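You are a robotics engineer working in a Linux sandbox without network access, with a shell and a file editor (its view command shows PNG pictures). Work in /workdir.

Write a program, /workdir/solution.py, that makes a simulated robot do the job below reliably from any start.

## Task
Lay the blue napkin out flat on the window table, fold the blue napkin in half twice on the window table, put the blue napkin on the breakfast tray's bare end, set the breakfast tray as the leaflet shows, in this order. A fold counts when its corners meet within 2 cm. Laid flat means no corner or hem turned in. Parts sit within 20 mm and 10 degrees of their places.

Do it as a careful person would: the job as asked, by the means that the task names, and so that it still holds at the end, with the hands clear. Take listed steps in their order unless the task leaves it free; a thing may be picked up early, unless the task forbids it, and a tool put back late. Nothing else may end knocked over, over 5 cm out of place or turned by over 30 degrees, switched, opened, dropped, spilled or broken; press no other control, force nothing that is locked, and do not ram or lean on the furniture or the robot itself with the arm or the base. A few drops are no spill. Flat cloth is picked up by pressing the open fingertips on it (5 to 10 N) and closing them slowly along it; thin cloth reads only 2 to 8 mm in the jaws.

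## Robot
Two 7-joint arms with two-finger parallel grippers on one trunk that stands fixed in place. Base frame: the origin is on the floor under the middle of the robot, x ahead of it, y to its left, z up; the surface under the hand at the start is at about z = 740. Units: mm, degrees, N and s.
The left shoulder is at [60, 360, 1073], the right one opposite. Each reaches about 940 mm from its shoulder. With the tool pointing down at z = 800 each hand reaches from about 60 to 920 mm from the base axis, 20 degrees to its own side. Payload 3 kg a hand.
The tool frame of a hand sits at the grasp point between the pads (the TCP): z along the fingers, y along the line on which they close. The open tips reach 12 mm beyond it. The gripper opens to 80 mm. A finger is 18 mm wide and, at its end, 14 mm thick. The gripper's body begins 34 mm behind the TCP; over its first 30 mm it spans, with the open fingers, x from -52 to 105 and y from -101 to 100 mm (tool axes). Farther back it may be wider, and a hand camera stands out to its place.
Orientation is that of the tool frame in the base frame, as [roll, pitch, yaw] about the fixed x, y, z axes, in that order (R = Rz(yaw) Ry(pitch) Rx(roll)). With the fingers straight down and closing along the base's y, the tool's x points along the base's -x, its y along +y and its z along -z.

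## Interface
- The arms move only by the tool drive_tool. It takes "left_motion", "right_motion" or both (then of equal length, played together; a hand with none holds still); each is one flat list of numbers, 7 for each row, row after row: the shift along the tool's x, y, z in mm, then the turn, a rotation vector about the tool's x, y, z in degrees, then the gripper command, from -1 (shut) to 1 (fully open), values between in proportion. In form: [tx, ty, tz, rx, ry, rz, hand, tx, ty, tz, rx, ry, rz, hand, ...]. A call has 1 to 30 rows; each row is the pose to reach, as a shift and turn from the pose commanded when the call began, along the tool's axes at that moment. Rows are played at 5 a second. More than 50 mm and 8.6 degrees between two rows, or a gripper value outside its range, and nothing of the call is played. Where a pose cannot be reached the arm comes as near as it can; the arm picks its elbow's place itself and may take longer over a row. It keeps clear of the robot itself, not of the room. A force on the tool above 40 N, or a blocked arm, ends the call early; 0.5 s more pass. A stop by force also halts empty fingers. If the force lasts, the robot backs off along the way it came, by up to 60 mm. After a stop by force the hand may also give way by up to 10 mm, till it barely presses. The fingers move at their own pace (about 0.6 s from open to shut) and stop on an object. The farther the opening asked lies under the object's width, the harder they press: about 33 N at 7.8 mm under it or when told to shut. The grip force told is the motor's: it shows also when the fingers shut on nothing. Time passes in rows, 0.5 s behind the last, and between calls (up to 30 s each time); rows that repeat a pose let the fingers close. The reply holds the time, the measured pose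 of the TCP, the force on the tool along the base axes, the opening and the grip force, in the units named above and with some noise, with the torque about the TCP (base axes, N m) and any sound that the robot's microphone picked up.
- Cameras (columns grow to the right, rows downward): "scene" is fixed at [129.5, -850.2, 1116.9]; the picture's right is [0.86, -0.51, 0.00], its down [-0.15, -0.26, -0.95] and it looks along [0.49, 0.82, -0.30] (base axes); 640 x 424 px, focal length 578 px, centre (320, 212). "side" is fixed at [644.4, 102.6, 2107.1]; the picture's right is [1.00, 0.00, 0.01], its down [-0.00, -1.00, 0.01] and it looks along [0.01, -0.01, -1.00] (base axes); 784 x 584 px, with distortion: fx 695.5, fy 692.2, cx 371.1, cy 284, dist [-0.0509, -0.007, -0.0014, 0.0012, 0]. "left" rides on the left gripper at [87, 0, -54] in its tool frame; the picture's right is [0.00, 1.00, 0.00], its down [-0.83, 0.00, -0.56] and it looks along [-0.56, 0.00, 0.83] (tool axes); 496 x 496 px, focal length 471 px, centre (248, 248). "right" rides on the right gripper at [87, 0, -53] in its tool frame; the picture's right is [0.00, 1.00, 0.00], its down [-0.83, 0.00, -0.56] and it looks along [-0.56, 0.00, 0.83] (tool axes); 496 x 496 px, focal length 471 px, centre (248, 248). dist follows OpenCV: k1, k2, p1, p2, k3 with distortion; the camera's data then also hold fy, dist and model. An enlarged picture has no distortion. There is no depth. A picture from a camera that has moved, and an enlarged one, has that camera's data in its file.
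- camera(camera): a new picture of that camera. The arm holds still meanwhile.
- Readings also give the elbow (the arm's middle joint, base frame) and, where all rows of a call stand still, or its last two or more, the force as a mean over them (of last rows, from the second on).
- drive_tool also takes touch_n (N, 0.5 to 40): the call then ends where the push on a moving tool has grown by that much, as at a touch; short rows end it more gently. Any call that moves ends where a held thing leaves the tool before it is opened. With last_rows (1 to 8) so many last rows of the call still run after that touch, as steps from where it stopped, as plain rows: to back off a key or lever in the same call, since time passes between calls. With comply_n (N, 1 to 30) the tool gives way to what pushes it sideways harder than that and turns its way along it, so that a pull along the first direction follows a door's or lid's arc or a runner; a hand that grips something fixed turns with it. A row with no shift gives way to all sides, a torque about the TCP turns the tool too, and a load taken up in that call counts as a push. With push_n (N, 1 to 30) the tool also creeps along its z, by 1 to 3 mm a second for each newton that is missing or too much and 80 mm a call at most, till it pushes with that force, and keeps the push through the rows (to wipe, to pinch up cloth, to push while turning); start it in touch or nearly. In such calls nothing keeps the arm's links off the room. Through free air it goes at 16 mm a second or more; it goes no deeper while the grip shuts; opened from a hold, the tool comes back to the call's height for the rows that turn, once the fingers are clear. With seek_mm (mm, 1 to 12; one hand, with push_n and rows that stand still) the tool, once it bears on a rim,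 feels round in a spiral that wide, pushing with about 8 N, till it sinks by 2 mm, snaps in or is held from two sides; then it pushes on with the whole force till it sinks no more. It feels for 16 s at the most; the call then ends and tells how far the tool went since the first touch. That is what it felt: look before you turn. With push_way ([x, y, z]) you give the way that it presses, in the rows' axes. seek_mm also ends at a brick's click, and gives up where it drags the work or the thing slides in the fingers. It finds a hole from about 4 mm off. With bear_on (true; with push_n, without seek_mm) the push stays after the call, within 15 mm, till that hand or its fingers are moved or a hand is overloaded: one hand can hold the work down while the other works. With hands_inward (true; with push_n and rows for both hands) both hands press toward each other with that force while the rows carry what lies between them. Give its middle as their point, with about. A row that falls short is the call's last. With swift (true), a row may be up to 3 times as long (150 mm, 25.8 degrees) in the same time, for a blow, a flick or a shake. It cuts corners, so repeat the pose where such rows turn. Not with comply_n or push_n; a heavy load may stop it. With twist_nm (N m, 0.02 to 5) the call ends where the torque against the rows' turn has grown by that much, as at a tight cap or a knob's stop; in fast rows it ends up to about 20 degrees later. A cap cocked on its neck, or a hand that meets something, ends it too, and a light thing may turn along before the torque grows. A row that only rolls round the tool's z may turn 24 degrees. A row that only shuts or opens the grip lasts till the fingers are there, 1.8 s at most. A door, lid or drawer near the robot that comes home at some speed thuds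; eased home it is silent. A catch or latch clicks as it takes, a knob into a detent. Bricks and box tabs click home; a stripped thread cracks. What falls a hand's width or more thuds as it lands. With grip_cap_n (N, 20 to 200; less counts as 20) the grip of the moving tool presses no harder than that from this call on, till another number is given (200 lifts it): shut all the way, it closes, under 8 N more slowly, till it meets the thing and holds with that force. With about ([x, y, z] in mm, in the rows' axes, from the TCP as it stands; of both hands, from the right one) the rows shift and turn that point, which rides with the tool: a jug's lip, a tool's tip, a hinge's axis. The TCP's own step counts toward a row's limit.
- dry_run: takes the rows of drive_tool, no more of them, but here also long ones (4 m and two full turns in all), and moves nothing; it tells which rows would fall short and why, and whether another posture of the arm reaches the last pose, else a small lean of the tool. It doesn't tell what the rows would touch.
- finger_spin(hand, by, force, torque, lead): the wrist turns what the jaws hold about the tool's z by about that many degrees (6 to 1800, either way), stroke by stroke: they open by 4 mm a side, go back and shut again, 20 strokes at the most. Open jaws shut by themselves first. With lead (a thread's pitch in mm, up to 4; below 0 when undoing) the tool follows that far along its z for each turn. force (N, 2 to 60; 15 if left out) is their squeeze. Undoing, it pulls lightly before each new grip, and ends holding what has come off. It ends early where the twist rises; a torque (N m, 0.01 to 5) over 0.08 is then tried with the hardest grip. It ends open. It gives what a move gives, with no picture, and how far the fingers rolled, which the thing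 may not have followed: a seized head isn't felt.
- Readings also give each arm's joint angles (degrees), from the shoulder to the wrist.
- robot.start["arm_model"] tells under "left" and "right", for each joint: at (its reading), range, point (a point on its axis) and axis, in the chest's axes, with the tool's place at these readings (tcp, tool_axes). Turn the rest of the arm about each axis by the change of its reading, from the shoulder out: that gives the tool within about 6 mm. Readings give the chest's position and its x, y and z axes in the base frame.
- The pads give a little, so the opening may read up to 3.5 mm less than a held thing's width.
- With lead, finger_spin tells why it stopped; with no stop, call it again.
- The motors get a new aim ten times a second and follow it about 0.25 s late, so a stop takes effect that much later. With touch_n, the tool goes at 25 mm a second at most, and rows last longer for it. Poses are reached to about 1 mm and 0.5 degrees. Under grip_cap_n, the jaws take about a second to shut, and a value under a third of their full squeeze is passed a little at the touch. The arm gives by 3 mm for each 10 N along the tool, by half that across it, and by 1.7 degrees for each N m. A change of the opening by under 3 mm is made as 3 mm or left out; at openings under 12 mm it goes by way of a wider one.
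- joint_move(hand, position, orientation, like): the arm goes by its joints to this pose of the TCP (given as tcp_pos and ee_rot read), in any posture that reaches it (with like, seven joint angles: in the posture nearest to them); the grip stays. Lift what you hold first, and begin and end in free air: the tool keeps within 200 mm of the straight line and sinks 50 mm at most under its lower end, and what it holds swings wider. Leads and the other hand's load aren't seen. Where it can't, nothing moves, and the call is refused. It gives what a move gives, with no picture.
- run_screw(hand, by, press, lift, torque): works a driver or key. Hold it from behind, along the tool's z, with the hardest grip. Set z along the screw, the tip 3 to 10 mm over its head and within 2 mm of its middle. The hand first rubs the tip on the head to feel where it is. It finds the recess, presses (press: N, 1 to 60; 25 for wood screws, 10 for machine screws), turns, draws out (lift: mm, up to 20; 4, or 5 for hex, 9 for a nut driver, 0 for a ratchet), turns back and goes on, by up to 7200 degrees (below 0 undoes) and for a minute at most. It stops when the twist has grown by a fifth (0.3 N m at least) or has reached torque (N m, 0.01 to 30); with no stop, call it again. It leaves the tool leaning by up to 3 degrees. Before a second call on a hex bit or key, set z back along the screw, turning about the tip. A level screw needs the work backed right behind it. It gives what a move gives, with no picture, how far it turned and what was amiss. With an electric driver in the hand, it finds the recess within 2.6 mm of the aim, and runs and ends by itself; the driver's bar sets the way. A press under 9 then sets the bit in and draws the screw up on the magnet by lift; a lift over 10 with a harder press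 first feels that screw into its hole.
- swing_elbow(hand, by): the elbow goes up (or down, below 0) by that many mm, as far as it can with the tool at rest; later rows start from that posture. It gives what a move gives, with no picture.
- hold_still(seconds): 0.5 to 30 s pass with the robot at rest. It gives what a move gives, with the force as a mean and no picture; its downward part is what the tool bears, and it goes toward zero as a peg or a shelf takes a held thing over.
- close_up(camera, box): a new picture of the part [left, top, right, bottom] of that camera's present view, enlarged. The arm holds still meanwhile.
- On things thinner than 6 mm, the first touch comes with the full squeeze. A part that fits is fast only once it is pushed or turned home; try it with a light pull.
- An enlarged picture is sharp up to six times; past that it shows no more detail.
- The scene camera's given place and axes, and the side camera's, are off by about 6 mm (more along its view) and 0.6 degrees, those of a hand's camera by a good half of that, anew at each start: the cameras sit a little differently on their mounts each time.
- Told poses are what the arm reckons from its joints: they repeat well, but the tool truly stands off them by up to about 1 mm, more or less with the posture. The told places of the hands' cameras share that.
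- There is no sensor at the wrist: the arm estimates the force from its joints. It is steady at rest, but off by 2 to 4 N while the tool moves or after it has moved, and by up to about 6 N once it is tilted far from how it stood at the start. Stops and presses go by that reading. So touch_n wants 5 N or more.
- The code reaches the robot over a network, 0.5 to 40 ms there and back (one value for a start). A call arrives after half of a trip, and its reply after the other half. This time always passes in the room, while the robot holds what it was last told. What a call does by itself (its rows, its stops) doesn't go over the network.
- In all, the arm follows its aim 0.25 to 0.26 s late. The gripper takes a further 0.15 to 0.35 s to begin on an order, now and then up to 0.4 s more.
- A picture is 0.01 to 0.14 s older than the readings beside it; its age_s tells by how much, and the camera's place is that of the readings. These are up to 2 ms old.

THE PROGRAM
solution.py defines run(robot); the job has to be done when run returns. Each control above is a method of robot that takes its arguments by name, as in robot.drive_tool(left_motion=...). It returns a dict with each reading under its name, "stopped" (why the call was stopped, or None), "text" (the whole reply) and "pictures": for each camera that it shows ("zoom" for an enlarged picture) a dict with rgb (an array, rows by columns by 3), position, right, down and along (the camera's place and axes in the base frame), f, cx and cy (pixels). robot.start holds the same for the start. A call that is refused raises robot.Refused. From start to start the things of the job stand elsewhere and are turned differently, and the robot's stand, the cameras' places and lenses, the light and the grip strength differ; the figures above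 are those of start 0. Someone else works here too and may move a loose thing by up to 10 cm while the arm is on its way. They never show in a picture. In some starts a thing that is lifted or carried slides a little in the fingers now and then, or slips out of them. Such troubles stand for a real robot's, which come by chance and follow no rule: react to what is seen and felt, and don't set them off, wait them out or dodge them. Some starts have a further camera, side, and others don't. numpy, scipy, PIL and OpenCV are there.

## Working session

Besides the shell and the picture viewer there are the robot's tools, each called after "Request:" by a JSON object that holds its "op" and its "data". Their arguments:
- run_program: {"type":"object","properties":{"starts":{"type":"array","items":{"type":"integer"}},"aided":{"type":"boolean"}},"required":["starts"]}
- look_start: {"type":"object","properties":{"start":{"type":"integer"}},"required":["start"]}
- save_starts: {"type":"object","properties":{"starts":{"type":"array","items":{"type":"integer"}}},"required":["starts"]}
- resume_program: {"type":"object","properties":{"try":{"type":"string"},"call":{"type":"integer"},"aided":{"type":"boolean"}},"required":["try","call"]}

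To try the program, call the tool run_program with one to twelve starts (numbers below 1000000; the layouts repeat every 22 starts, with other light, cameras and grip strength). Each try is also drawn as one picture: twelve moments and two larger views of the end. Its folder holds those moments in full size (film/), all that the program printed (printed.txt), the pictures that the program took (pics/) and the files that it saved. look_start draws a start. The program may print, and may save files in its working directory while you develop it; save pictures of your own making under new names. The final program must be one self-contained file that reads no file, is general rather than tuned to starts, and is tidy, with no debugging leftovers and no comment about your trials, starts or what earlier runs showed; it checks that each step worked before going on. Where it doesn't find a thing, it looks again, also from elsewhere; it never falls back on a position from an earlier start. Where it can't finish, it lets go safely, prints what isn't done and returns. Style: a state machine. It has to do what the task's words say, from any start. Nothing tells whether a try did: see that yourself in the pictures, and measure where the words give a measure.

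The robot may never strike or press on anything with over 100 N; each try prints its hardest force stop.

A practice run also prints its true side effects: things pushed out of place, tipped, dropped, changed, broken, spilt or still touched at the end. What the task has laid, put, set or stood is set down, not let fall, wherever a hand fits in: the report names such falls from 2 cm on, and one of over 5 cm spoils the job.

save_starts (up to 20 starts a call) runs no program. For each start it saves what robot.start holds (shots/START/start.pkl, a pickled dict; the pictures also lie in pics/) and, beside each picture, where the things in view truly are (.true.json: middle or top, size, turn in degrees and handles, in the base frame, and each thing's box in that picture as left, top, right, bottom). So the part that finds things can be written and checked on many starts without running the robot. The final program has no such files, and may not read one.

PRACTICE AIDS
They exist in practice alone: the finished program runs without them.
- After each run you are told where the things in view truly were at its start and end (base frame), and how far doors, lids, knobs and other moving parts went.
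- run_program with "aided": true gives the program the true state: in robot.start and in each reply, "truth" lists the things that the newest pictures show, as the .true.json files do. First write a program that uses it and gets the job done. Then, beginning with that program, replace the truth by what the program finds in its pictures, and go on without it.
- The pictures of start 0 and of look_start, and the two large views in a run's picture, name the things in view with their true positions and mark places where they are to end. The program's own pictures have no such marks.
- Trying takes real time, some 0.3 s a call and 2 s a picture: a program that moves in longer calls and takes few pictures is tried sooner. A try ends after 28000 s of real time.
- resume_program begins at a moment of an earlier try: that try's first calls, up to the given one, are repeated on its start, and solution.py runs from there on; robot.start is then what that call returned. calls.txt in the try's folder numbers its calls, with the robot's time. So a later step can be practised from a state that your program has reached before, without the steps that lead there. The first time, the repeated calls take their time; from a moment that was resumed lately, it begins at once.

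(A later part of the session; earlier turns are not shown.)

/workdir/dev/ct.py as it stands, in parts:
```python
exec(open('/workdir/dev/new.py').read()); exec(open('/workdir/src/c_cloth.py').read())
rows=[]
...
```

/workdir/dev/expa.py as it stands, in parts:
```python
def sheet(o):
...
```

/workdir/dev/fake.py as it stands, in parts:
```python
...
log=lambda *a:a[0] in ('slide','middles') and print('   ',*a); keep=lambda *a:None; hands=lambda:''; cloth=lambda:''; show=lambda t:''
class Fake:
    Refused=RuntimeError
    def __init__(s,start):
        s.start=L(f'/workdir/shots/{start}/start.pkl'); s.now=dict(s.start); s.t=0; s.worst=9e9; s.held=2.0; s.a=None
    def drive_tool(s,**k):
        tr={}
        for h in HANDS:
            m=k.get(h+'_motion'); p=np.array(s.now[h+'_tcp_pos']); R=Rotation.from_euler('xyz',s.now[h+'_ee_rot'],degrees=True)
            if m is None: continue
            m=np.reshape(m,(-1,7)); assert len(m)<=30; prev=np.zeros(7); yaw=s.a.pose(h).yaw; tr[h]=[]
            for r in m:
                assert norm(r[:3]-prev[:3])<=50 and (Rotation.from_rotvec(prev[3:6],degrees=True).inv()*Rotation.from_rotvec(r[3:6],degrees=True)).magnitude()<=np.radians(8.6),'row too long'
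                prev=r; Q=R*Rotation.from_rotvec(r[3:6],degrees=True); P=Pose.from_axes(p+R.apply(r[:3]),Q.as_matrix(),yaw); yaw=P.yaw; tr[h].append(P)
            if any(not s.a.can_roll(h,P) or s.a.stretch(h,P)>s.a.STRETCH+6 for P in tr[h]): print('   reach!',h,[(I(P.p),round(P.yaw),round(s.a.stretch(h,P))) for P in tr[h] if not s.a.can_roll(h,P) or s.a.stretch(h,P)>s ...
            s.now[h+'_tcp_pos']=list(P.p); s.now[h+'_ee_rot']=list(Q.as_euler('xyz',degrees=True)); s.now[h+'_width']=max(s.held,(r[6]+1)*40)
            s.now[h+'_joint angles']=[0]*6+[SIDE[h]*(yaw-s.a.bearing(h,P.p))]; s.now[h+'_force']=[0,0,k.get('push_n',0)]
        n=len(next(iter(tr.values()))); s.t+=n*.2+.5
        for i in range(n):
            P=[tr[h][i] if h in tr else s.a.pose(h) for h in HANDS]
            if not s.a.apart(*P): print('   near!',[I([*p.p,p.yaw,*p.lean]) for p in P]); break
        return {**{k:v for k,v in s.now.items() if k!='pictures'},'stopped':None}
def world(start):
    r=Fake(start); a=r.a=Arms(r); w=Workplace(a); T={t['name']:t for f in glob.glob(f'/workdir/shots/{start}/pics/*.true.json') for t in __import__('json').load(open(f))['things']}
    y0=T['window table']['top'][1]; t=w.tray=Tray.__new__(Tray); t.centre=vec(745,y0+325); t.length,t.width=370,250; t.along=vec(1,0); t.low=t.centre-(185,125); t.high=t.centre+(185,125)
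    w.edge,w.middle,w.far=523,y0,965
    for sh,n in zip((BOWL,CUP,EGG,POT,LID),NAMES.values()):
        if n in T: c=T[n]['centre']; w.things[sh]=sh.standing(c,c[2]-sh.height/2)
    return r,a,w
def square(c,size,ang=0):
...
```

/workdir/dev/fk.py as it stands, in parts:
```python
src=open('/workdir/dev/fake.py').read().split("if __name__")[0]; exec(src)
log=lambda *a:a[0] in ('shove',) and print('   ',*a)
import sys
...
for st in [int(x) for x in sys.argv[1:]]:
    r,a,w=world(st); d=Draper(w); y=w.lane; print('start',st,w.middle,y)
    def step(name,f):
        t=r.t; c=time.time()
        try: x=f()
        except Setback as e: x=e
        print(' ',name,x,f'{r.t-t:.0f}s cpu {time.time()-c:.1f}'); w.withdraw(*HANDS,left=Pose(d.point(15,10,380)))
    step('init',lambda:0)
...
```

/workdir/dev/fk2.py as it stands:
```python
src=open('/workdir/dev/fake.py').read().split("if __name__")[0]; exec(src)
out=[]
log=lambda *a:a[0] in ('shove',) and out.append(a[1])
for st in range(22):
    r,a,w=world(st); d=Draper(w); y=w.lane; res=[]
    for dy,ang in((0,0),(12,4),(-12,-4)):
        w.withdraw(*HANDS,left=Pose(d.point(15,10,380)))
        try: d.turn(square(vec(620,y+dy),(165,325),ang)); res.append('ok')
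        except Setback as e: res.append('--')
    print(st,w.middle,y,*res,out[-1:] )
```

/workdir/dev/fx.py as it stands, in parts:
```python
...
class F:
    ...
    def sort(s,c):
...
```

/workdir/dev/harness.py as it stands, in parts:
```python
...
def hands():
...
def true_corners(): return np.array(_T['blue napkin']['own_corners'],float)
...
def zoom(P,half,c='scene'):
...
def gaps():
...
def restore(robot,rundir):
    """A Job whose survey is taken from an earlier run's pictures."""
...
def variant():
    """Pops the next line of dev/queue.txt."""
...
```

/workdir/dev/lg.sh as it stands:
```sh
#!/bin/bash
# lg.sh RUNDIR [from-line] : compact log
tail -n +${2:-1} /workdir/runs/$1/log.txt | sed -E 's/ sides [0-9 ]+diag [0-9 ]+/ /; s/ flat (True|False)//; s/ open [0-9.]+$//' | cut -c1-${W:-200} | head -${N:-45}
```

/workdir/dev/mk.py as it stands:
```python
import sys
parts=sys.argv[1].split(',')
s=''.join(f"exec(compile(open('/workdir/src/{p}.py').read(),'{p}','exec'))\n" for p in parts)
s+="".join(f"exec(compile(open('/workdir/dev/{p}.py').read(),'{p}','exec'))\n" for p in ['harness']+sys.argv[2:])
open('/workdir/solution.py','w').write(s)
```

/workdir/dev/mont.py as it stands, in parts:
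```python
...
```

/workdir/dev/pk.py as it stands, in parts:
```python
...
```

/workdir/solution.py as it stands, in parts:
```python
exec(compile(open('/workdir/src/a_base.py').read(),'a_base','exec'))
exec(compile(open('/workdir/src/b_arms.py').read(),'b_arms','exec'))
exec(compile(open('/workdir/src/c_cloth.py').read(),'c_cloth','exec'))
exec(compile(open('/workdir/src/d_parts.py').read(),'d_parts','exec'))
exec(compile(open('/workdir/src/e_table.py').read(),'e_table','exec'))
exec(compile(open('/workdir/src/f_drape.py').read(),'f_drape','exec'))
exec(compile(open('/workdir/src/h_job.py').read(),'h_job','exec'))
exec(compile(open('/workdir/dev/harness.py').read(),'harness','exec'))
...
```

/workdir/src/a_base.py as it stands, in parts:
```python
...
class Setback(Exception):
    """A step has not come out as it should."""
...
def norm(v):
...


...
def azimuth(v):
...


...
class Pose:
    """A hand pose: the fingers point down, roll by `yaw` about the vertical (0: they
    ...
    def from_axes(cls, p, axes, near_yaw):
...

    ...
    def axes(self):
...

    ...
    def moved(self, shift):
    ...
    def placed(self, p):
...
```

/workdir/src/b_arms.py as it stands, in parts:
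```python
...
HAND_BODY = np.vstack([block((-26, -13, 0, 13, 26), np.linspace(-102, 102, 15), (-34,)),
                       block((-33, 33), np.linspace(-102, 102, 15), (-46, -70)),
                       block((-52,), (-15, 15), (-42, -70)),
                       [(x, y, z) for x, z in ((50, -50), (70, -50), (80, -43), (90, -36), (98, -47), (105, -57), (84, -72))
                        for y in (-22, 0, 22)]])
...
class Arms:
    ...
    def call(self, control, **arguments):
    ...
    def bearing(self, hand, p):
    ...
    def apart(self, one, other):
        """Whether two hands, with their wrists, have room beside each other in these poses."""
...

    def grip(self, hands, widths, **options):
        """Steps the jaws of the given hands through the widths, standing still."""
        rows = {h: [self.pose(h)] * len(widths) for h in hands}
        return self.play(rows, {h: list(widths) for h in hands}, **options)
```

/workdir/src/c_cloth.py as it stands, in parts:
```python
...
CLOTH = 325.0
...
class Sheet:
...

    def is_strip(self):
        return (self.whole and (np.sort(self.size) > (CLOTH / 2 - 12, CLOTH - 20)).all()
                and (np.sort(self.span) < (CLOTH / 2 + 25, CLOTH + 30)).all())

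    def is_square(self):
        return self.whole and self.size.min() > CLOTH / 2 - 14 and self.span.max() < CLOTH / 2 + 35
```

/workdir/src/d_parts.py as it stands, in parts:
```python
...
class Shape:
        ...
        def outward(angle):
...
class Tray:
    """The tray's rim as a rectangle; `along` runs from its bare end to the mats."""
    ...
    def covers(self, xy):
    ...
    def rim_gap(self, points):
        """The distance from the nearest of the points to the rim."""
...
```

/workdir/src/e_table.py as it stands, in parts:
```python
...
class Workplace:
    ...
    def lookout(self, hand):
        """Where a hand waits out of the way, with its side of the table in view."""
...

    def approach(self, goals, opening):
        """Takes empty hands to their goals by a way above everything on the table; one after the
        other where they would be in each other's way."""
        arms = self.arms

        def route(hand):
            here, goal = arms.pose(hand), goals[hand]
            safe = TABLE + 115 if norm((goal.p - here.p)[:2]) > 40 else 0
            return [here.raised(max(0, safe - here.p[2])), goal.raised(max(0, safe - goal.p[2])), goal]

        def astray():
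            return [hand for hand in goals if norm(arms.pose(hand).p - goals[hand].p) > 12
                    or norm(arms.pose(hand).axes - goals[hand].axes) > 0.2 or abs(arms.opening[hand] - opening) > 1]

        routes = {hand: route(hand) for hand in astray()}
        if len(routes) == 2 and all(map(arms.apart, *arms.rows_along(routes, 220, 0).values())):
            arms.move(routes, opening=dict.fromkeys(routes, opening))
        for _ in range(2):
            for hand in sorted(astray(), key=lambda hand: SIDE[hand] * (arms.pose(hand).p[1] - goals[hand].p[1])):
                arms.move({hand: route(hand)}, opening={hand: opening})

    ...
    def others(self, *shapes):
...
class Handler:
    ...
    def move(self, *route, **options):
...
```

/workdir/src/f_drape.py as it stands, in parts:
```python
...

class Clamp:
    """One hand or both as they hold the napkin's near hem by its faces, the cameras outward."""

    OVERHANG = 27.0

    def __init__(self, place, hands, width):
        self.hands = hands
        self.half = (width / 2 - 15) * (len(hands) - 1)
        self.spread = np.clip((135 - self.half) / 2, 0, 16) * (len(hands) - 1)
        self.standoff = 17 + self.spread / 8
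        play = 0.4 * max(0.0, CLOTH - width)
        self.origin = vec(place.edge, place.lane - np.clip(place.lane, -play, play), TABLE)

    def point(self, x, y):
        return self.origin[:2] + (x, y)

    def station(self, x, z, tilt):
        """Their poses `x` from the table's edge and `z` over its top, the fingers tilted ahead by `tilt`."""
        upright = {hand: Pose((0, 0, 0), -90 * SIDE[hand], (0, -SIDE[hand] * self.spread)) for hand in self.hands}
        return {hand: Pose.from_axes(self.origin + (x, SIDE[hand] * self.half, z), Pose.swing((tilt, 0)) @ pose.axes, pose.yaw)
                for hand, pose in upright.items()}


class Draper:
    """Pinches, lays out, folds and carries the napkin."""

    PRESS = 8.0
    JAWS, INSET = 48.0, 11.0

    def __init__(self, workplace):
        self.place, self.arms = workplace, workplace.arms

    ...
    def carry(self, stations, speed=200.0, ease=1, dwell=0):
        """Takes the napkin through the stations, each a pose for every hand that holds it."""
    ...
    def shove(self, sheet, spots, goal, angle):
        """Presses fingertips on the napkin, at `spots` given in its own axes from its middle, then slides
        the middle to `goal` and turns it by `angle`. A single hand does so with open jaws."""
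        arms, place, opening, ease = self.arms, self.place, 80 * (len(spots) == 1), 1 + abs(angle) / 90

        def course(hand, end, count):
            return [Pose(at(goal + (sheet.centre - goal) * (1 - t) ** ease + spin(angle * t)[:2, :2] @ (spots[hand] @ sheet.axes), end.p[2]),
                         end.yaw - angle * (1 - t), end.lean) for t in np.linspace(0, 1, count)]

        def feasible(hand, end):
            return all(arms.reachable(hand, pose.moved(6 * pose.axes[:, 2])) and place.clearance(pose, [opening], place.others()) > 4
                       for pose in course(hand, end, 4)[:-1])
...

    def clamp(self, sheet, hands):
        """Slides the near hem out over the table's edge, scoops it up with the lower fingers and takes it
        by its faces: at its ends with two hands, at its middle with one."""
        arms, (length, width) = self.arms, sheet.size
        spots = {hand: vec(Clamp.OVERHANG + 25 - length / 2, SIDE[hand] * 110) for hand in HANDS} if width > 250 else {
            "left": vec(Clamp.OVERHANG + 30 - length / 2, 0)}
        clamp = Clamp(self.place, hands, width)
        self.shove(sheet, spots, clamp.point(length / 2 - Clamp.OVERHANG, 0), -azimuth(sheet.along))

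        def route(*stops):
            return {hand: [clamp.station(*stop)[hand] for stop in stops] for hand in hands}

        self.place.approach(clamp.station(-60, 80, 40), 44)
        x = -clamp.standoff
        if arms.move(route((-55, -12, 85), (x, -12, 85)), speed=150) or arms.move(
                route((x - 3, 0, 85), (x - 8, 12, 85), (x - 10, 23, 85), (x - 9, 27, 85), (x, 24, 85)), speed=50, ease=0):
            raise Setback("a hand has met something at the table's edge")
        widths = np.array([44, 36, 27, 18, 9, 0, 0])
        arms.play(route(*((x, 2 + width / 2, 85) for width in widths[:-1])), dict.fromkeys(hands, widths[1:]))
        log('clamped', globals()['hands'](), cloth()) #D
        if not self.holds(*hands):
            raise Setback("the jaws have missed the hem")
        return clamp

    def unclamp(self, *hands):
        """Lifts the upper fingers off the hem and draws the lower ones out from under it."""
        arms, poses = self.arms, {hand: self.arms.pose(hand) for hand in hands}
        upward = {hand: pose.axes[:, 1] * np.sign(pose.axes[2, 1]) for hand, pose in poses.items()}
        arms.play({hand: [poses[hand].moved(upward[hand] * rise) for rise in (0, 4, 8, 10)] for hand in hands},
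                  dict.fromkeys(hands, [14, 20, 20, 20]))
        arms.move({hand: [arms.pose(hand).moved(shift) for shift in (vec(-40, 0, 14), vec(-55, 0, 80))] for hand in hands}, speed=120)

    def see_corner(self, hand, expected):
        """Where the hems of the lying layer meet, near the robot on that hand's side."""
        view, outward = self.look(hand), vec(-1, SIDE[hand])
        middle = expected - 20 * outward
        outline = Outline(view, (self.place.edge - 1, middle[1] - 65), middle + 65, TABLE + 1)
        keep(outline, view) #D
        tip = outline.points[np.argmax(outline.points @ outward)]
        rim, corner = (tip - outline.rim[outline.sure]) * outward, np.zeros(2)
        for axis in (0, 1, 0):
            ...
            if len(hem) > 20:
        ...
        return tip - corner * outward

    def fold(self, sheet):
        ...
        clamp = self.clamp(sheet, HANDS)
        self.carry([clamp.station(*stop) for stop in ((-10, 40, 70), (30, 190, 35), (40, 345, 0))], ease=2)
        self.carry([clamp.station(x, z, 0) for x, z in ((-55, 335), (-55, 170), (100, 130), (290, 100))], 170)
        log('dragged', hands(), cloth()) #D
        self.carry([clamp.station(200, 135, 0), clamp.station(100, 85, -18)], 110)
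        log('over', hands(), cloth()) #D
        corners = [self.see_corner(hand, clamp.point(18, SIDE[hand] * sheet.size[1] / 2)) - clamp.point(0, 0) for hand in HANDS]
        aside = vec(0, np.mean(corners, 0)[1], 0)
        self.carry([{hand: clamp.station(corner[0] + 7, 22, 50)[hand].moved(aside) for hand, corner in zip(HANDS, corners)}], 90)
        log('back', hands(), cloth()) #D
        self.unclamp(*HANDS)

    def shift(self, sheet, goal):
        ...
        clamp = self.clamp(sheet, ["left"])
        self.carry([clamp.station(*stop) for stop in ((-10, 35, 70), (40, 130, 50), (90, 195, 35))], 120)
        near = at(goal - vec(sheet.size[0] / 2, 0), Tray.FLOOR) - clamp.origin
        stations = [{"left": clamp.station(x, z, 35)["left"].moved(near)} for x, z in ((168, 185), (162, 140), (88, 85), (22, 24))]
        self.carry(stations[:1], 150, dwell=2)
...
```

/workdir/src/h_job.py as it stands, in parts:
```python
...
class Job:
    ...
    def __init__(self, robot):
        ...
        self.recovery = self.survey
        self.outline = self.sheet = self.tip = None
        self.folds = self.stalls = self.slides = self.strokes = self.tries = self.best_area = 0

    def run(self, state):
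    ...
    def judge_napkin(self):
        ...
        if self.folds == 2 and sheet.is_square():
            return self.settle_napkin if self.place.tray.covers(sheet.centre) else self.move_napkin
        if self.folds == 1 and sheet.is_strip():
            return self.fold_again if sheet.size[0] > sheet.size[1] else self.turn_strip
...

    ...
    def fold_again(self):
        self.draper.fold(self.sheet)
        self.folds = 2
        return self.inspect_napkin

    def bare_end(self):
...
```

```bash
cd /workdir && python - <<'EOF'
p='src/b_arms.py'; s=open(p).read()
s=s.replace('''    def grip(self, hands, widths, **options):''','''    def twisted(self, hand):
        """Whether the wrist has left the posture that the reach model assumes."""
        joints = self.now[hand + "_joint angles"]
        return abs(joints[4]) > 90 or joints[5] < 0

    def swing(self, hand, pose, level=False):
        """Takes an empty hand to the pose by its joints, with the elbow up and the wrist in its
        usual posture or, for level fingers, turned over."""
        turn = -SIDE[hand] * self.bearing(hand, pose.p - self.WRIST_BACK * pose.axes[:, 2])
        like = (turn - 5, 35, 10, 140, -135, 70, 85) if level else (turn, 0, 0, 115, 0, 65, SIDE[hand] * pose.yaw + turn)
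        self.call("joint_move", hand=hand, position=pose.p.tolist(), like=[float(angle) for angle in like],
                  orientation=Rotation.from_matrix(pose.axes).as_euler("xyz", degrees=True).tolist())

    def grip(self, hands, widths, **options):''')
open(p,'w').write(s)
p='src/e_table.py'; s=open(p).read()
s=s.replace('''        routes = {hand: route(hand) for hand in astray()}
''','''        self.rise(*filter(arms.twisted, goals))
        for hand in filter(arms.twisted, reversed(HANDS)):
            if hand in goals:
                arms.swing(hand, goals[hand] if goals[hand].p[2] > TABLE + 230 else self.lookout(hand))
        routes = {hand: route(hand) for hand in astray()}
''')
s=s.replace('''    def approach(self, goals, opening):''','''    def rise(self, *hands):
        """Lifts the hands to where they can swing freely."""
        poses = {hand: self.arms.pose(hand) for hand in hands}
        routes = {hand: [pose.placed(at(pose.p, TABLE + 230))] for hand, pose in poses.items() if pose.p[2] < TABLE + 220}
        if routes:
            self.arms.move(routes)

    def approach(self, goals, opening):''')
open(p,'w').write(s)
p='src/f_drape.py'; s=open(p).read()
a=s.index("class Clamp"); b=s.index("class Draper")
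s=s[:a]+'''class Clamp:
    """One hand or both as they hold the napkin's near hem by its faces, the cameras outward. The
    fingers point well to the outside of the forearm, so that the wrist turns over the same way each time."""

    OVERHANG = 27.0

    def __init__(self, place, hands, width):
        self.half = (width / 2 - 15) * (len(hands) - 1)
        play = 0.35 * max(0.0, CLOTH - width)
        self.origin = vec(place.edge, place.lane - np.clip(place.lane, -play, play), TABLE)
        forearms = {hand: place.arms.bearing(hand, self.point(-220, SIDE[hand] * self.half)) for hand in hands}
        self.inward = {hand: np.clip(-SIDE[hand] * forearms[hand] - 28, -17, 6 * (0 < self.half < 100)) for hand in hands}

    def point(self, x, y):
        return self.origin[:2] + (x, y)

    def station(self, x, z, tilt, outward=0.0):
        """Their poses `x` from the table's edge and `z` over its top, the fingers tilted ahead by `tilt`."""
        poses = {}
        for hand, inward in self.inward.items():
            upright = Pose((0, 0, 0), -90 * SIDE[hand], (0, SIDE[hand] * (outward - inward)))
            p = self.origin + (x - abs(inward) / 8, SIDE[hand] * self.half, z)
            poses[hand] = Pose.from_axes(p, Pose.swing((tilt, 0)) @ upright.axes, upright.yaw)
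        return poses


'''+s[b:]
a=s.index("        self.place.approach(clamp.station(-60, 80, 40), 44)"); b=s.index("        widths = np.array([44")
s=s[:a]+'''        self.place.rise(*hands)
        for hand, pose in clamp.station(-20, 210, 80).items():
            arms.swing(hand, pose.moved(vec(0, SIDE[hand] * max(0, 125 - clamp.half) * (len(hands) - 1), 0)), level=True)
        arms.move(route((-55, 90, 85), (-55, -12, 85)), opening=dict.fromkeys(hands, 44))
        if arms.move(route((-17, -12, 85)), speed=100) or arms.move(
                route((-20, 0, 85), (-25, 12, 85), (-27, 23, 85), (-26, 27, 85), (-17, 24, 85)), speed=50, ease=0):
            raise Setback("a hand has met something at the table's edge")
'''+s[b:]
s=s.replace("route(*((x, 2 + width / 2, 85) for width in widths[:-1]))","route(*((-17, 2 + width / 2, 85) for width in widths[:-1]))")
s=s.replace('''        arms.move({hand: [arms.pose(hand).moved(shift) for shift in (vec(-40, 0, 14), vec(-55, 0, 80))] for hand in hands}, speed=120)
''','''        rise = 40 * np.cos(np.radians(norm(poses[hands[0]].lean) + 20))
        arms.move({hand: [arms.pose(hand).moved(shift) for shift in (vec(-36, 0, rise), vec(-50, 0, 80))] for hand in hands}, speed=120)
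''')
s=s.replace("((-10, 40, 70), (30, 190, 35), (40, 345, 0))]","((-10, 40, 75), (20, 150, 50, 7), (30, 220, 28, 7), (40, 345, 0))]")
s=s.replace("((-10, 35, 70), (40, 130, 50), (90, 195, 35))], 120)","((-10, 35, 75), (30, 120, 50, 12), (70, 180, 25, 12), (100, 200, 10))], 120)")
s=s.replace("clamp.station(x, z, 35)[\"left\"].moved(near)} for x, z in ((168, 185), (162, 140), (88, 85), (22, 24))]","clamp.station(*stop)[\"left\"].moved(near)}\n                    for stop in ((168, 185, 10), (162, 140, 10), (88, 85, 20), (22, 24, 35))]")
open(p,'w').write(s)
p='dev/fake.py'; s=open(p).read()
s=s.replace("def world(start):","""    def joint_move(s,hand,position,orientation,like):
        s.now[hand+'_tcp_pos']=position; s.now[hand+'_ee_rot']=orientation; s.now[hand+'_joint angles']=[0]*6+[like[6] if like[4]==0 else -70]; s.t+=4.5
        return {k:v for k,v in s.now.items() if k!='pictures'}
def world(start):""")
s=s.replace("            if not s.a.apart(*P): print(","            if s.w: s.worst=min([s.worst]+[t.gap(q.carry(HAND_BODY)) for q in P for t in s.w.others()]+[s.w.tray.rim_gap(q.carry(HAND_BODY)) for q in P])\n            if NEAR and not s.a.apart(*P): print(")
s=s.replace("s.a=None","s.a=s.w=None").replace("class Fake:","NEAR=False\nclass Fake:").replace("    return r,a,w","    r.w=w; return r,a,w")
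open(p,'w').write(s)
EOF
sed -i "s/log=lambda \*a:a\[0\] in ('shove',) and print('   ',\*a)/log=lambda *a:None/; s/        print(' ',name,x,f'{r.t-t:.0f}s cpu {time.time()-c:.1f}'); w.with/        print(' ',name,x or '',f'{r.t-t:.0f}s gap {r.worst:.0f}',end=';'); r.worst=999; w.with/; s/print('start',st,w.middle,y)/print('\\\\nstart',st,w.middle,y,end=' ')/" dev/fk.py; python dev/fk.py 0 4 16 19 20 13 2 2>&1 | cut -c1-220
```

```text
start 0 100.0 117.5   init  0s gap 9000000000;  fold1  42s gap 17;  turn  13s gap 9;  fold2  43s gap 22;  shift  34s gap 14;  settle  8s gap 37;
start 4 150.0 161.5   init  0s gap 9000000000;  fold1  42s gap 17;  turn  13s gap 9;  fold2  43s gap 23;  shift  34s gap 14;  settle  8s gap 37;
start 16 150.0 172.5   init  0s gap 9000000000;  fold1  42s gap 17;  turn  13s gap 9;  fold2  43s gap 25;  shift  34s gap 14;  settle  8s gap 37;
start 19 50.0 73.5   init  0s gap 9000000000;  fold1  42s gap 17;  turn  13s gap 9;  fold2  43s gap 27;  shift  34s gap 14;  settle  8s gap 37;
start 20 -50.0 -36.0   init  0s gap 9000000000;  fold1  42s gap 11;  turn  13s gap 9;  fold2  42s gap 36;  shift  34s gap 14;  settle  8s gap 36;
start 13 150.0 157.5   init  0s gap 9000000000;  fold1  42s gap 30;  turn  13s gap 15;  fold2  43s gap 40;  shift  34s gap 14;  settle  8s gap 37;
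start 2 -50.0 -42.5   init  0s gap 9000000000;  fold1  42s gap 31;  turn  13s gap 8;  fold2  42s gap 36;  shift  34s gap 14;  settle  8s gap 36;
```

```bash
cd /workdir && python - <<'EOF'
p='src/f_drape.py'; s=open(p).read()
a=s.index("        spots = {hand: vec(Clamp.OVERHANG + 25"); b=s.index("        clamp = Clamp(self.place, hands, width)")
s=s[:a]+'''        near = Clamp.OVERHANG + 27 - length / 2
        if width > 250:
            spots = {hand: vec(near, SIDE[hand] * 110) for hand in HANDS}
        else:
            spots = {"left": vec(85, 57), "right": vec(near, -57)} if length > 250 else {"left": vec(near, 0)}
'''+s[b:]
open(p,'w').write(s)
EOF
sed -i 's/try: d.turn(square(vec(620,y+dy),(165,325),ang)); res/try: d.turn(square(vec(620,y+dy),(165,325),ang)); d.clamp(square(vec(708+dy\/2,y+dy\/2),(328,165),ang),HANDS); res/' dev/fk2.py; python dev/fk2.py 2>&1 | cut -c1-30 | tr '\n' ';'; python dev/mk.py a_base,b_arms,c_cloth,d_parts,e_table,f_drape,h_job e8; echo 1 > dev/queue.txt;  sed -n '98,102p' runs/037_start20/calls.txt | cut -c1-100
```

```text
0 100.0 117.5 ok ok ok [['790 ;1 50.0 57.5 ok ok ok [['790 10;2 -50.0 -42.5 ok ok ok [['790 ;3 50.0 57.5 ok ok ok [['790 10;4 150.0 161.5 ok ok ok [['790 ;5 100.0 107.5 ok ok ok [['790 ;6 50.0 57.5 ok ok ok [['790 10;7 50.0 57.5 ok ok ok [['790 10;8 50.0 57.5 ok ok ok [['790 10;9 150.0 157.5 ok ok ok [['790 ;10 100.0 107.5 ok ok ok [['790;11 100.0 107.5 ok ok ok [['790;12 50.0 57.5 ok ok ok [['790 1;13 150.0 157.5 ok ok ok [['790;14 50.0 57.5 ok ok ok [['790 1;15 150.0 157.5 ok ok ok [['790;16 150.0 172.5 ok ok ok [['790;17 150.0 157.5 ok ok ok [['790;18 50.0 57.5 ok ok ok [['790 1;19 50.0 73.5 ok ok ok [['790 1;20 -50.0 -36.0 ok ok ok [['790;21 100.0 107.5 ok ok ok [['790;98 183.9 s drive_tool
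99 190.2 s drive_tool
100 190.2 s camera
101 193.9 s drive_tool
102 195.1 s drive_tool
```

Request:
{"op": "resume_program", "data": {"try": "037_start20", "call": 100, "aided": true}}

```text
start 20: the program ran to its end; ended at 246 s after 26 calls; force stops 0; side effects: none; picture: runs/040_start20/film.png
truly, at the start (base frame, mm): blue napkin middle [765.0, -26.0, 758.0], its own corners [[758.0, 8.0, 741.0], [855.0, 34.0, 743.0], [709.0, -93.0, 741.0], [655.0, -81.0, 754.0]], 21% lying open; window table top [925.0, -50.0, 740.0], turned -90.0 degrees; breakfast tray's bare end top [673.0, 275.0, 747.0], turned -90.0 degrees; coffee bowl middle [765.0, -325.0, 782.0], turned -90.0 degrees; egg cup middle [790.0, -515.0, 761.0], turned -173.0 degrees; butter pot middle [575.0, -247.0, 760.0], turned -71.0 degrees; boiled egg middle [715.0, -420.0, 780.0], turned -90.0 degrees; butter pot lid middle [632.0, -405.0, 767.0], turned -90.0 degrees; breakfast tray middle [745.0, 275.0, 750.0], turned -90.0 degrees; crockery board middle [710.0, -360.0, 751.0], turned -90.0 degrees; breakfast leaflet middle [1077.0, -12.0, 873.0], turned -87.0 degrees
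truly, at the end (base frame, mm): blue napkin middle [608.0, 7.0, 743.0], its own corners [[533.0, 93.0, 744.0], [534.0, 86.0, 741.0], [538.0, 89.0, 742.0], [528.0, 93.0, 741.0]], 27% lying open; window table top [925.0, -50.0, 740.0], turned -90.0 degrees; breakfast tray's bare end top [673.0, 275.0, 747.0], turned -90.0 degrees; coffee bowl middle [765.0, -325.0, 782.0], turned -90.0 degrees; egg cup middle [790.0, -515.0, 761.0], turned -173.0 degrees; butter pot middle [575.0, -247.0, 760.0], turned -71.0 degrees; boiled egg middle [715.0, -420.0, 780.0], turned -90.0 degrees; butter pot lid middle [632.0, -405.0, 767.0], turned -90.0 degrees; crockery board middle [710.0, -360.0, 751.0], turned -90.0 degrees
truly, parts that move: brown carton back bottom flap turns from 90 (shut) to 0 (open) degrees: 0 at the start, 0 to 0 on the way, 0 at the end; brown carton right bottom flap turns from 90 (shut) to 0 (open) degrees: -0 at the start, -0 to -0 on the way, -0 at the end; brown carton front bottom flap turns from 90 (shut) to 0 (open) degrees: 0 at the start, 0 to 0 on the way, 0 at the end; brown carton left bottom flap turns from 90 (shut) to 0 (open) degrees: 0 at the start, 0 to 0 on the way, 0 at the end
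variant 1
```

```bash
cd /workdir && dev/lg.sh 040_start20
```

```text
#0 190s edge 523.0
#1 190s LOOK 1 size 331 165 span 341 169 cuts -1 -2 4 7 dent 5 c 707 -33 a2 gaps 3 7 330 332 333 335 | 540 41 742, 872 51 741, 870 58 741, 537 42 741
#1 190s shove ['791 27 755 -28 7 -4', '598 -93 755 62 0 0']
#5 198s shoved L[749 54 755|-30] w0.0 fz11 R[552 -57 754|60] w0.0 fz6 | 503 79 736, 832 75 741, 830 82 741, 504 80 730
#13 215s clamped L[506 67 742|-95] w2.2 fz2 R[506 -67 743|96] w2.2 fz6 | 503 79 743, 830 76 741, 828 83 741, 500 79 742
#15 225s dragged L[813 69 842|-90] w2.2 fz-2 R[813 -68 841|90] w2.2 fz0 | 814 81 844, 537 86 742, 542 88 743, 813 81 849
#16 228s over L[622 67 825|-89] w2.2 fz-1 R[622 -67 824|89] w2.2 fz1 | 623 79 826, 537 86 742, 542 88 742, 625 79 832
#17 228s corner left 538 88 tip 540 83 expected 541 83
#18 228s corner right 530 -65 tip 532 -62 expected 541 -83
#19 233s back L[544 78 762|-92] w2.2 fz3 R[536 -56 763|93] w2.2 fz3 | 542 90 764, 535 86 740, 539 88 741, 539 90 766
#26 246s LOOK 2 size 167 166 span 172 170 cuts 0 1 2 4 dent 4 c 611 5 a-4 gaps 5 6 7 8 9 11 | 533 93 744, 534 86 741, 538 89 742, 528 93 741
```

```bash
cd /workdir && python - <<'EOF'
p='src/c_cloth.py'; s=open(p).read()
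a=s.index("    def is_strip")
s=s[:a]+'''    def is_strip(self):
        return ((np.sort(self.size) > (CLOTH / 2 - 12, CLOTH - 15)).all()
                and (np.sort(self.span) < (CLOTH / 2 + 22, CLOTH + 27)).all())

    def is_square(self):
        return self.size.min() > CLOTH / 2 - 12 and self.span.max() < CLOTH / 2 + 25
'''
open(p,'w').write(s)
p='src/f_drape.py'; s=open(p).read()
s=s.replace("(100, 130), (290, 100))","(100, 130), (297, 97))").replace("clamp.station(200, 135, 0), clamp.station(100, 85, -18)","clamp.station(205, 135, 0), clamp.station(105, 85, -18)").replace("clamp.point(18, SIDE","clamp.point(23, SIDE").replace("clamp.station(corner[0] + 7, 22, 50)","clamp.station(min(corner[0] + 7, 52), 22, 50)")
open(p,'w').write(s)
EOF
echo 2 > dev/queue.txt; tail -2 runs/040_start20/calls.txt
```

```text
125 246.3 s drive_tool
126 246.3 s camera
```

Request:
{"op": "resume_program", "data": {"try": "040_start20", "call": 126, "aided": true}}

```text
start 20: the program ran to its end; ended at 285 s after 21 calls; force stops 0; side effects: none; picture: runs/041_start20/film.png
truly, at the start (base frame, mm): blue napkin middle [765.0, -26.0, 758.0], its own corners [[758.0, 8.0, 741.0], [855.0, 34.0, 743.0], [709.0, -93.0, 741.0], [655.0, -81.0, 754.0]], 21% lying open; window table top [925.0, -50.0, 740.0], turned -90.0 degrees; breakfast tray's bare end top [673.0, 275.0, 747.0], turned -90.0 degrees; coffee bowl middle [765.0, -325.0, 782.0], turned -90.0 degrees; egg cup middle [790.0, -515.0, 761.0], turned -173.0 degrees; butter pot middle [575.0, -247.0, 760.0], turned -71.0 degrees; boiled egg middle [715.0, -420.0, 780.0], turned -90.0 degrees; butter pot lid middle [632.0, -405.0, 767.0], turned -90.0 degrees; breakfast tray middle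 [745.0, 275.0, 750.0], turned -90.0 degrees; crockery board middle [710.0, -360.0, 751.0], turned -90.0 degrees; breakfast leaflet middle [1077.0, -12.0, 873.0], turned -87.0 degrees
truly, at the end (base frame, mm): blue napkin middle [667.0, 273.0, 753.0], its own corners [[592.0, 350.0, 748.0], [616.0, 267.0, 747.0], [604.0, 299.0, 748.0], [612.0, 306.0, 748.0]], 25% lying open; window table top [925.0, -50.0, 740.0], turned -90.0 degrees; breakfast tray's bare end top [673.0, 275.0, 747.0], turned -90.0 degrees; coffee bowl middle [765.0, -325.0, 782.0], turned -90.0 degrees; egg cup middle [790.0, -515.0, 761.0], turned -173.0 degrees; butter pot middle [575.0, -247.0, 760.0], turned -71.0 degrees; boiled egg middle [715.0, -420.0, 780.0], turned -90.0 degrees; butter pot lid middle [632.0, -405.0, 767.0], turned -90.0 degrees; breakfast tray middle [745.0, 275.0, 750.0], turned -90.0 degrees; crockery board middle [710.0, -360.0, 751.0], turned -90.0 degrees
truly, parts that move: brown carton left bottom flap turns from 90 (shut) to 0 (open) degrees: 0 at the start, 0 to 0 on the way, 0 at the end; brown carton front bottom flap turns from 90 (shut) to 0 (open) degrees: 0 at the start, 0 to 0 on the way, 0 at the end; brown carton back bottom flap turns from 90 (shut) to 0 (open) degrees: 0 at the start, 0 to 0 on the way, 0 at the end; brown carton right bottom flap turns from 90 (shut) to 0 (open) degrees: -0 at the start, -0 to -0 on the way, -0 at the end
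variant 2
```

```bash
cd /workdir && dev/lg.sh 041_start20
```

```text
#0 245s edge 523.0
#1 245s LOOK 2 size 167 166 span 173 170 cuts 0 1 2 0 dent 5 c 612 4 a-4 gaps 4 5 7 7 8 9 | 535 92 744, 533 86 741, 536 88 742, 529 93 741
#1 245s shove ['583 6 755 -94 0 0']
#5 253s shoved L[552 -1 754|-90] w79.9 fz5 R[470 -368 1120|-0] w79.9 fz-0 | 501 83 740, 501 76 735, 504 79 737, 498 83 731
#12 265s clamped L[506 0 742|-90] w3.2 fz4 R[470 -368 1120|-0] w79.9 fz0 | 499 82 741, 499 75 738, 502 78 739, 496 81 735
#15 275s shift laid L[606 276 772|-90] w3.2 fz1 R[470 -368 1120|-0] w79.9 fz0 | 593 347 748, 617 266 748, 604 300 750, 612 306 747
#21 285s TRAY size 166 158 span 173 169 cuts 0 -1 2 5 dent 11 c 673 270 a-1 gaps 11 34 39 48 52 86 | 592 350 748, 616 267 747, 604 299 748, 612 306 748
```

```bash
cd /workdir && python - <<'EOF'
p='src/f_drape.py'; s=open(p).read()
s=s.replace('''    def clamp(self, sheet, hands):''','''    def turn_round(self, sheet):
        """Turns the folded napkin till its last fold, which is stiff enough to carry it by, faces the robot."""
        goal = vec(self.place.edge + 128, sheet.centre[1])
        self.shove(sheet, {"left": vec(0, 0)}, goal, 180 - azimuth(sheet.along))

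    def clamp(self, sheet, hands):''')
s=s.replace("ease = self.arms, self.place, 80 * (len(spots) == 1), 1 + abs(angle) / 90","ease = self.arms, self.place, 80 * (len(spots) == 1), 1 + abs(angle) / 90")
s=s.replace("((168, 185, 10), (162, 140, 10), (88, 85, 20), (22, 24, 35))","((215, 185, 10), (160, 138, 10), (88, 82, 20), (18, 24, 35))")
open(p,'w').write(s)
p='src/h_job.py'; s=open(p).read()
s=s.replace('''            return self.settle_napkin if self.place.tray.covers(sheet.centre) else self.move_napkin
''','''            if self.place.tray.covers(sheet.centre):
                return self.settle_napkin
            return self.move_napkin if self.turned else self.turn_square
''')
s=s.replace('''        self.folds = 2
        return self.inspect_napkin
''','''        self.folds, self.turned = 2, False
        return self.inspect_napkin

    def turn_square(self):
        self.draper.turn_round(self.sheet)
        self.turned = True
        return self.inspect_napkin
''')
s=s.replace("        self.outline = self.sheet = self.tip = None\n","        self.outline = self.sheet = self.tip = None\n        self.turned = False\n")
open(p,'w').write(s)
EOF
echo 2 > dev/queue.txt
```

```text
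(no output)
```

Request:
{"op": "resume_program", "data": {"try": "040_start20", "call": 126, "aided": true}}

```text
start 20: the program ran to its end; ended at 306 s after 28 calls; force stops 0; side effects: none; picture: runs/042_start20/film.png
truly, at the start (base frame, mm): blue napkin middle [765.0, -26.0, 758.0], its own corners [[758.0, 8.0, 741.0], [855.0, 34.0, 743.0], [709.0, -93.0, 741.0], [655.0, -81.0, 754.0]], 21% lying open; window table top [925.0, -50.0, 740.0], turned -90.0 degrees; breakfast tray's bare end top [673.0, 275.0, 747.0], turned -90.0 degrees; coffee bowl middle [765.0, -325.0, 782.0], turned -90.0 degrees; egg cup middle [790.0, -515.0, 761.0], turned -173.0 degrees; butter pot middle [575.0, -247.0, 760.0], turned -71.0 degrees; boiled egg middle [715.0, -420.0, 780.0], turned -90.0 degrees; butter pot lid middle [632.0, -405.0, 767.0], turned -90.0 degrees; breakfast tray middle [745.0, 275.0, 750.0], turned -90.0 degrees; crockery board middle [710.0, -360.0, 751.0], turned -90.0 degrees; breakfast leaflet middle [1077.0, -12.0, 873.0], turned -87.0 degrees
truly, at the end (base frame, mm): blue napkin middle [669.0, 271.0, 754.0], its own corners [[752.0, 192.0, 752.0], [714.0, 221.0, 748.0], [746.0, 195.0, 748.0], [753.0, 190.0, 748.0]], 24% lying open; window table top [925.0, -50.0, 740.0], turned -90.0 degrees; breakfast tray's bare end top [673.0, 275.0, 747.0], turned -90.0 degrees; coffee bowl middle [765.0, -325.0, 782.0], turned -90.0 degrees; egg cup middle [790.0, -515.0, 761.0], turned -173.0 degrees; butter pot middle [575.0, -247.0, 760.0], turned -71.0 degrees; boiled egg middle [715.0, -420.0, 780.0], turned -90.0 degrees; butter pot lid middle [632.0, -405.0, 767.0], turned -90.0 degrees; breakfast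 tray middle [745.0, 275.0, 750.0], turned -90.0 degrees; crockery board middle [710.0, -360.0, 751.0], turned -90.0 degrees
truly, parts that move: brown carton left bottom flap turns from 90 (shut) to 0 (open) degrees: 0 at the start, 0 to 0 on the way, 0 at the end; brown carton front bottom flap turns from 90 (shut) to 0 (open) degrees: 0 at the start, 0 to 0 on the way, 0 at the end; brown carton back bottom flap turns from 90 (shut) to 0 (open) degrees: 0 at the start, 0 to 0 on the way, 0 at the end; brown carton right bottom flap turns from 90 (shut) to 0 (open) degrees: -0 at the start, -0 to -0 on the way, -0 at the end
variant 2
```

```bash
cd /workdir && dev/lg.sh 042_start20
```

```text
#0 245s edge 523.0
#1 245s LOOK 2 size 167 166 span 173 170 cuts 0 1 2 1 dent 5 c 612 4 a-4 gaps 4 5 7 7 8 9 | 535 92 744, 533 86 741, 536 88 742, 529 93 741
#1 245s shove ['612 4 755 -184 0 0']
#5 260s shoved L[652 3 755|-0] w79.4 fz8 R[470 -368 1120|-0] w79.9 fz-0 | 734 -81 744, 736 -74 741, 732 -77 742, 740 -81 741
#8 264s LOOK 2 size 162 165 span 166 169 cuts 2 3 2 1 dent 4 c 656 4 a-3 gaps 5 5 7 8 8 9 | 734 -81 744, 736 -74 741, 732 -77 742, 740 -81 741
#8 264s shove ['629 5 755 -93 0 0']
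#12 272s shoved L[551 0 754|-90] w79.9 fz3 R[470 -368 1120|-0] w79.9 fz-1 | 666 -70 744, 671 -65 741, 668 -68 741, 672 -70 741
#19 285s clamped L[505 -1 742|-90] w3.4 fz4 R[470 -368 1120|-0] w79.9 fz-0 | 665 -70 744, 671 -65 741, 667 -68 741, 672 -70 741
#22 295s shift laid L[604 276 773|-90] w3.2 fz-0 R[470 -368 1120|-0] w79.9 fz0 | 752 193 751, 714 221 748, 746 195 748, 752 190 748
#28 306s TRAY size 153 160 span 165 166 cuts 1 4 1 4 dent 13 c 674 271 a-1 gaps 5 8 9 41 48 50 | 752 192 752, 714 221 748, 746 195 748, 753 190 748
```

```bash
cd /workdir && cat > dev/e11.py <<'EOF'
RUN=open('/workdir/dev/RUN').read().strip()
def run(robot):
    j=restore(robot,f'{RUN}_start{START}'); d=j.draper; a=j.arms; a.opening['left']=0
    lift,path,pics=variant(); c=Clamp(j.place,['left'],165)
    def note(t):
        print(t,[I(q-a.pose('left').p) for q in true_corners()],gaps())
        if pics: zoom(a.pose('left').p+(20,0,-70),150)
    for s in lift: d.carry([c.station(*s)],120); note(s)
    near=at(j.bare_end()-vec(81,0),Tray.FLOOR)-c.origin
    for i,s in enumerate(path): d.carry([{'left':c.station(*s)['left'].moved(near)}],100,dwell=2*(i==0)); note(s)
    d.unclamp('left'); note('end')
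EOF
python dev/mk.py a_base,b_arms,c_cloth,d_parts,e_table,f_drape,h_job e11; echo "(((-10,35,75),(30,120,50,12),(100,200,10)),((215,185,10),(185,160,10),(160,138,10),(88,82,20),(18,24,35)),1)" > dev/queue.txt; sed -n '144,146p' runs/042_start20/calls.txt
```

```text
144 283.5 s drive_tool
145 285.2 s drive_tool
146 288.5 s drive_tool
```

Request:
{"op": "resume_program", "data": {"try": "042_start20", "call": 145, "aided": true}}

```text
start 20: the program ran to its end; ended at 304 s after 20 calls; force stops 0; side effects: none; picture: runs/043_start20/film.png
truly, at the start (base frame, mm): blue napkin middle [765.0, -26.0, 758.0], its own corners [[758.0, 8.0, 741.0], [855.0, 34.0, 743.0], [709.0, -93.0, 741.0], [655.0, -81.0, 754.0]], 21% lying open; window table top [925.0, -50.0, 740.0], turned -90.0 degrees; breakfast tray's bare end top [673.0, 275.0, 747.0], turned -90.0 degrees; coffee bowl middle [765.0, -325.0, 782.0], turned -90.0 degrees; egg cup middle [790.0, -515.0, 761.0], turned -173.0 degrees; butter pot middle [575.0, -247.0, 760.0], turned -71.0 degrees; boiled egg middle [715.0, -420.0, 780.0], turned -90.0 degrees; butter pot lid middle [632.0, -405.0, 767.0], turned -90.0 degrees; breakfast tray middle [745.0, 275.0, 750.0], turned -90.0 degrees; crockery board middle [710.0, -360.0, 751.0], turned -90.0 degrees; breakfast leaflet middle [1077.0, -12.0, 873.0], turned -87.0 degrees
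truly, at the end (base frame, mm): blue napkin middle [672.0, 276.0, 751.0], its own corners [[757.0, 201.0, 752.0], [719.0, 226.0, 748.0], [754.0, 204.0, 748.0], [758.0, 199.0, 748.0]], 26% lying open; window table top [925.0, -50.0, 740.0], turned -90.0 degrees; breakfast tray's bare end top [672.0, 275.0, 747.0], turned -90.0 degrees; coffee bowl middle [765.0, -325.0, 782.0], turned -90.0 degrees; egg cup middle [790.0, -515.0, 761.0], turned -173.0 degrees; butter pot middle [575.0, -247.0, 760.0], turned -71.0 degrees; boiled egg middle [715.0, -420.0, 780.0], turned -90.0 degrees; butter pot lid middle [632.0, -405.0, 767.0], turned -90.0 degrees; breakfast tray middle [744.0, 275.0, 750.0], turned -90.0 degrees; crockery board middle [710.0, -360.0, 751.0], turned -90.0 degrees
truly, parts that move: brown carton left bottom flap turns from 90 (shut) to 0 (open) degrees: 0 at the start, 0 to 0 on the way, 0 at the end; brown carton front bottom flap turns from 90 (shut) to 0 (open) degrees: 0 at the start, 0 to 0 on the way, 0 at the end; brown carton back bottom flap turns from 90 (shut) to 0 (open) degrees: 0 at the start, 0 to 0 on the way, 0 at the end; brown carton right bottom flap turns from 90 (shut) to 0 (open) degrees: -0 at the start, -0 to -0 on the way, -0 at the end
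variant (((-10,35,75),(30,120,50,12),(100,200,10)),((215,185,10),(185,160,10),(160,138,10),(88,82,20),(18,24,35)),1)
(-10, 35, 75) ['152 -72 -31', '157 -67 -34', '154 -70 -34', '158 -72 -34'] 4 4 4 5 7 8
(30, 120, 50, 12) ['96 -51 -116', '98 -45 -119', '96 -47 -119', '101 -49 -119'] 3 5 5 5 6 7
(100, 200, 10) ['2 -54 -166', '-23 -40 -170', '-13 -51 -172', '-6 -57 -170'] 9 10 15 16 24 29
(215, 185, 10) ['-3 -50 -166', '-27 -36 -169', '-17 -47 -172', '-11 -51 -171'] 7 9 15 16 22 28
(185, 160, 10) ['16 -65 -159', '-16 -42 -159', '-1 -57 -159', '6 -57 -160'] 7 13 19 21 27 39
(160, 138, 10) ['54 -70 -137', '14 -37 -137', '27 -60 -137', '37 -63 -138'] 10 18 26 29 35 52
(88, 82, 20) ['125 -73 -79', '79 -38 -82', '91 -64 -83', '109 -64 -83'] 18 19 29 35 40 58
(18, 24, 35) ['153 -73 -18', '115 -49 -22', '150 -71 -22', '154 -76 -22'] 6 6 6 41 45 47
end ['194 -75 -104', '156 -50 -108', '191 -72 -108', '195 -77 -108'] 5 6 6 41 46 47
```

```bash
cd /workdir && python dev/pk.py 5 0.45 '043_start20/p*zoom.pkl'
```

```text
9
```

View /workdir/view/a.png

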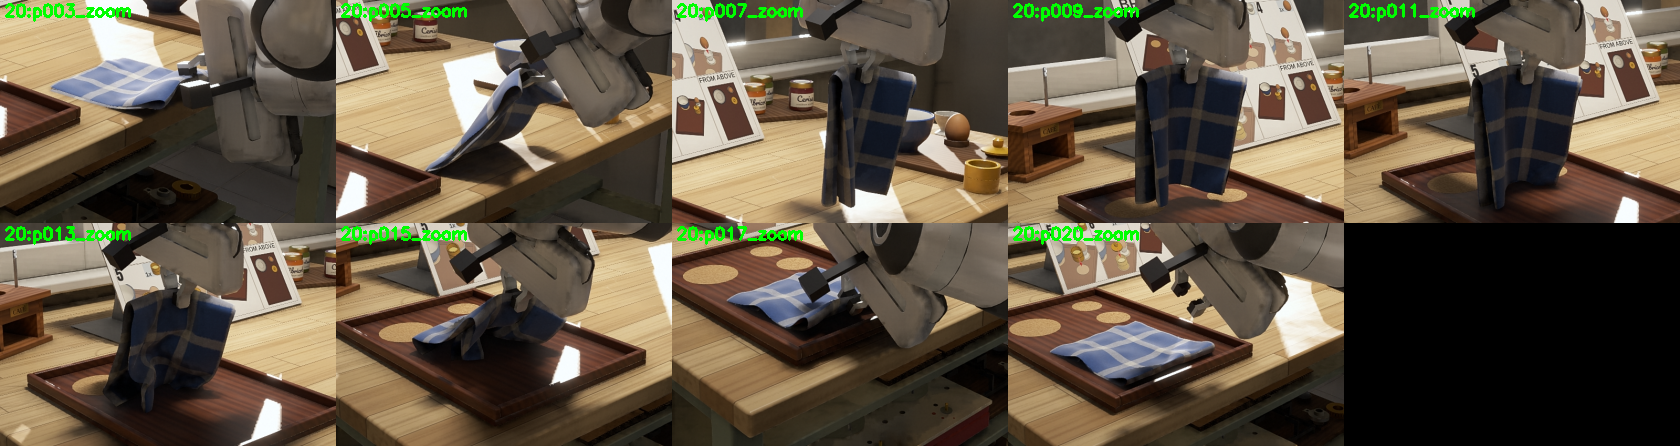

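```bash
cd /workdir && python - <<'EOF'
p='src/f_drape.py'; s=open(p).read()
a=s.index("        rise = 40 * np.cos("); b=s.index("    def see_corner")
s=s[:a]+'''        lean = poses[hands[0]].lean[0]
        back, rise = vec(-np.sign(lean), 0, 0), vec(0, 0, 1)
        shifts = (36 * back + 40 * np.cos(np.radians(abs(lean) + 20)) * rise, 50 * back + 80 * rise)
        arms.move({hand: [arms.pose(hand).moved(shift) for shift in shifts] for hand in hands}, speed=120)

'''+s[b:]
open(p,'w').write(s)
EOF
cat > dev/e11.py <<'EOF'
RUN=open('/workdir/dev/RUN').read().strip()
def run(robot):
    j=restore(robot,f'{RUN}_start{START}'); d=j.draper; a=j.arms; a.opening['left']=0
    lift,path,pics=variant(); c=Clamp(j.place,['left'],165)
    def note(t):
        print(t,[I(q-a.pose('left').p) for q in true_corners()],gaps())
        if pics: zoom(a.pose('left').p+(-30,0,-50),150)
    d.carry([c.station(*s) for s in lift],150); note('lift')
    off=vec(0,j.bare_end()[1]-c.origin[1],0)
    for i,s in enumerate(path): d.carry([{'left':c.station(*s)['left'].moved(off)}],130,dwell=2*(i==0)); note(s)
    d.unclamp('left'); note('end')
EOF
echo "(((-10,35,75),(20,120,50,12),(15,190,22,12),(-50,195,0)),((-55,90,0),(-10,75,0),(50,70,-10),(130,55,-18),(216,33,-22)),1)" > dev/queue.txt
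```

```text
(no output)
```

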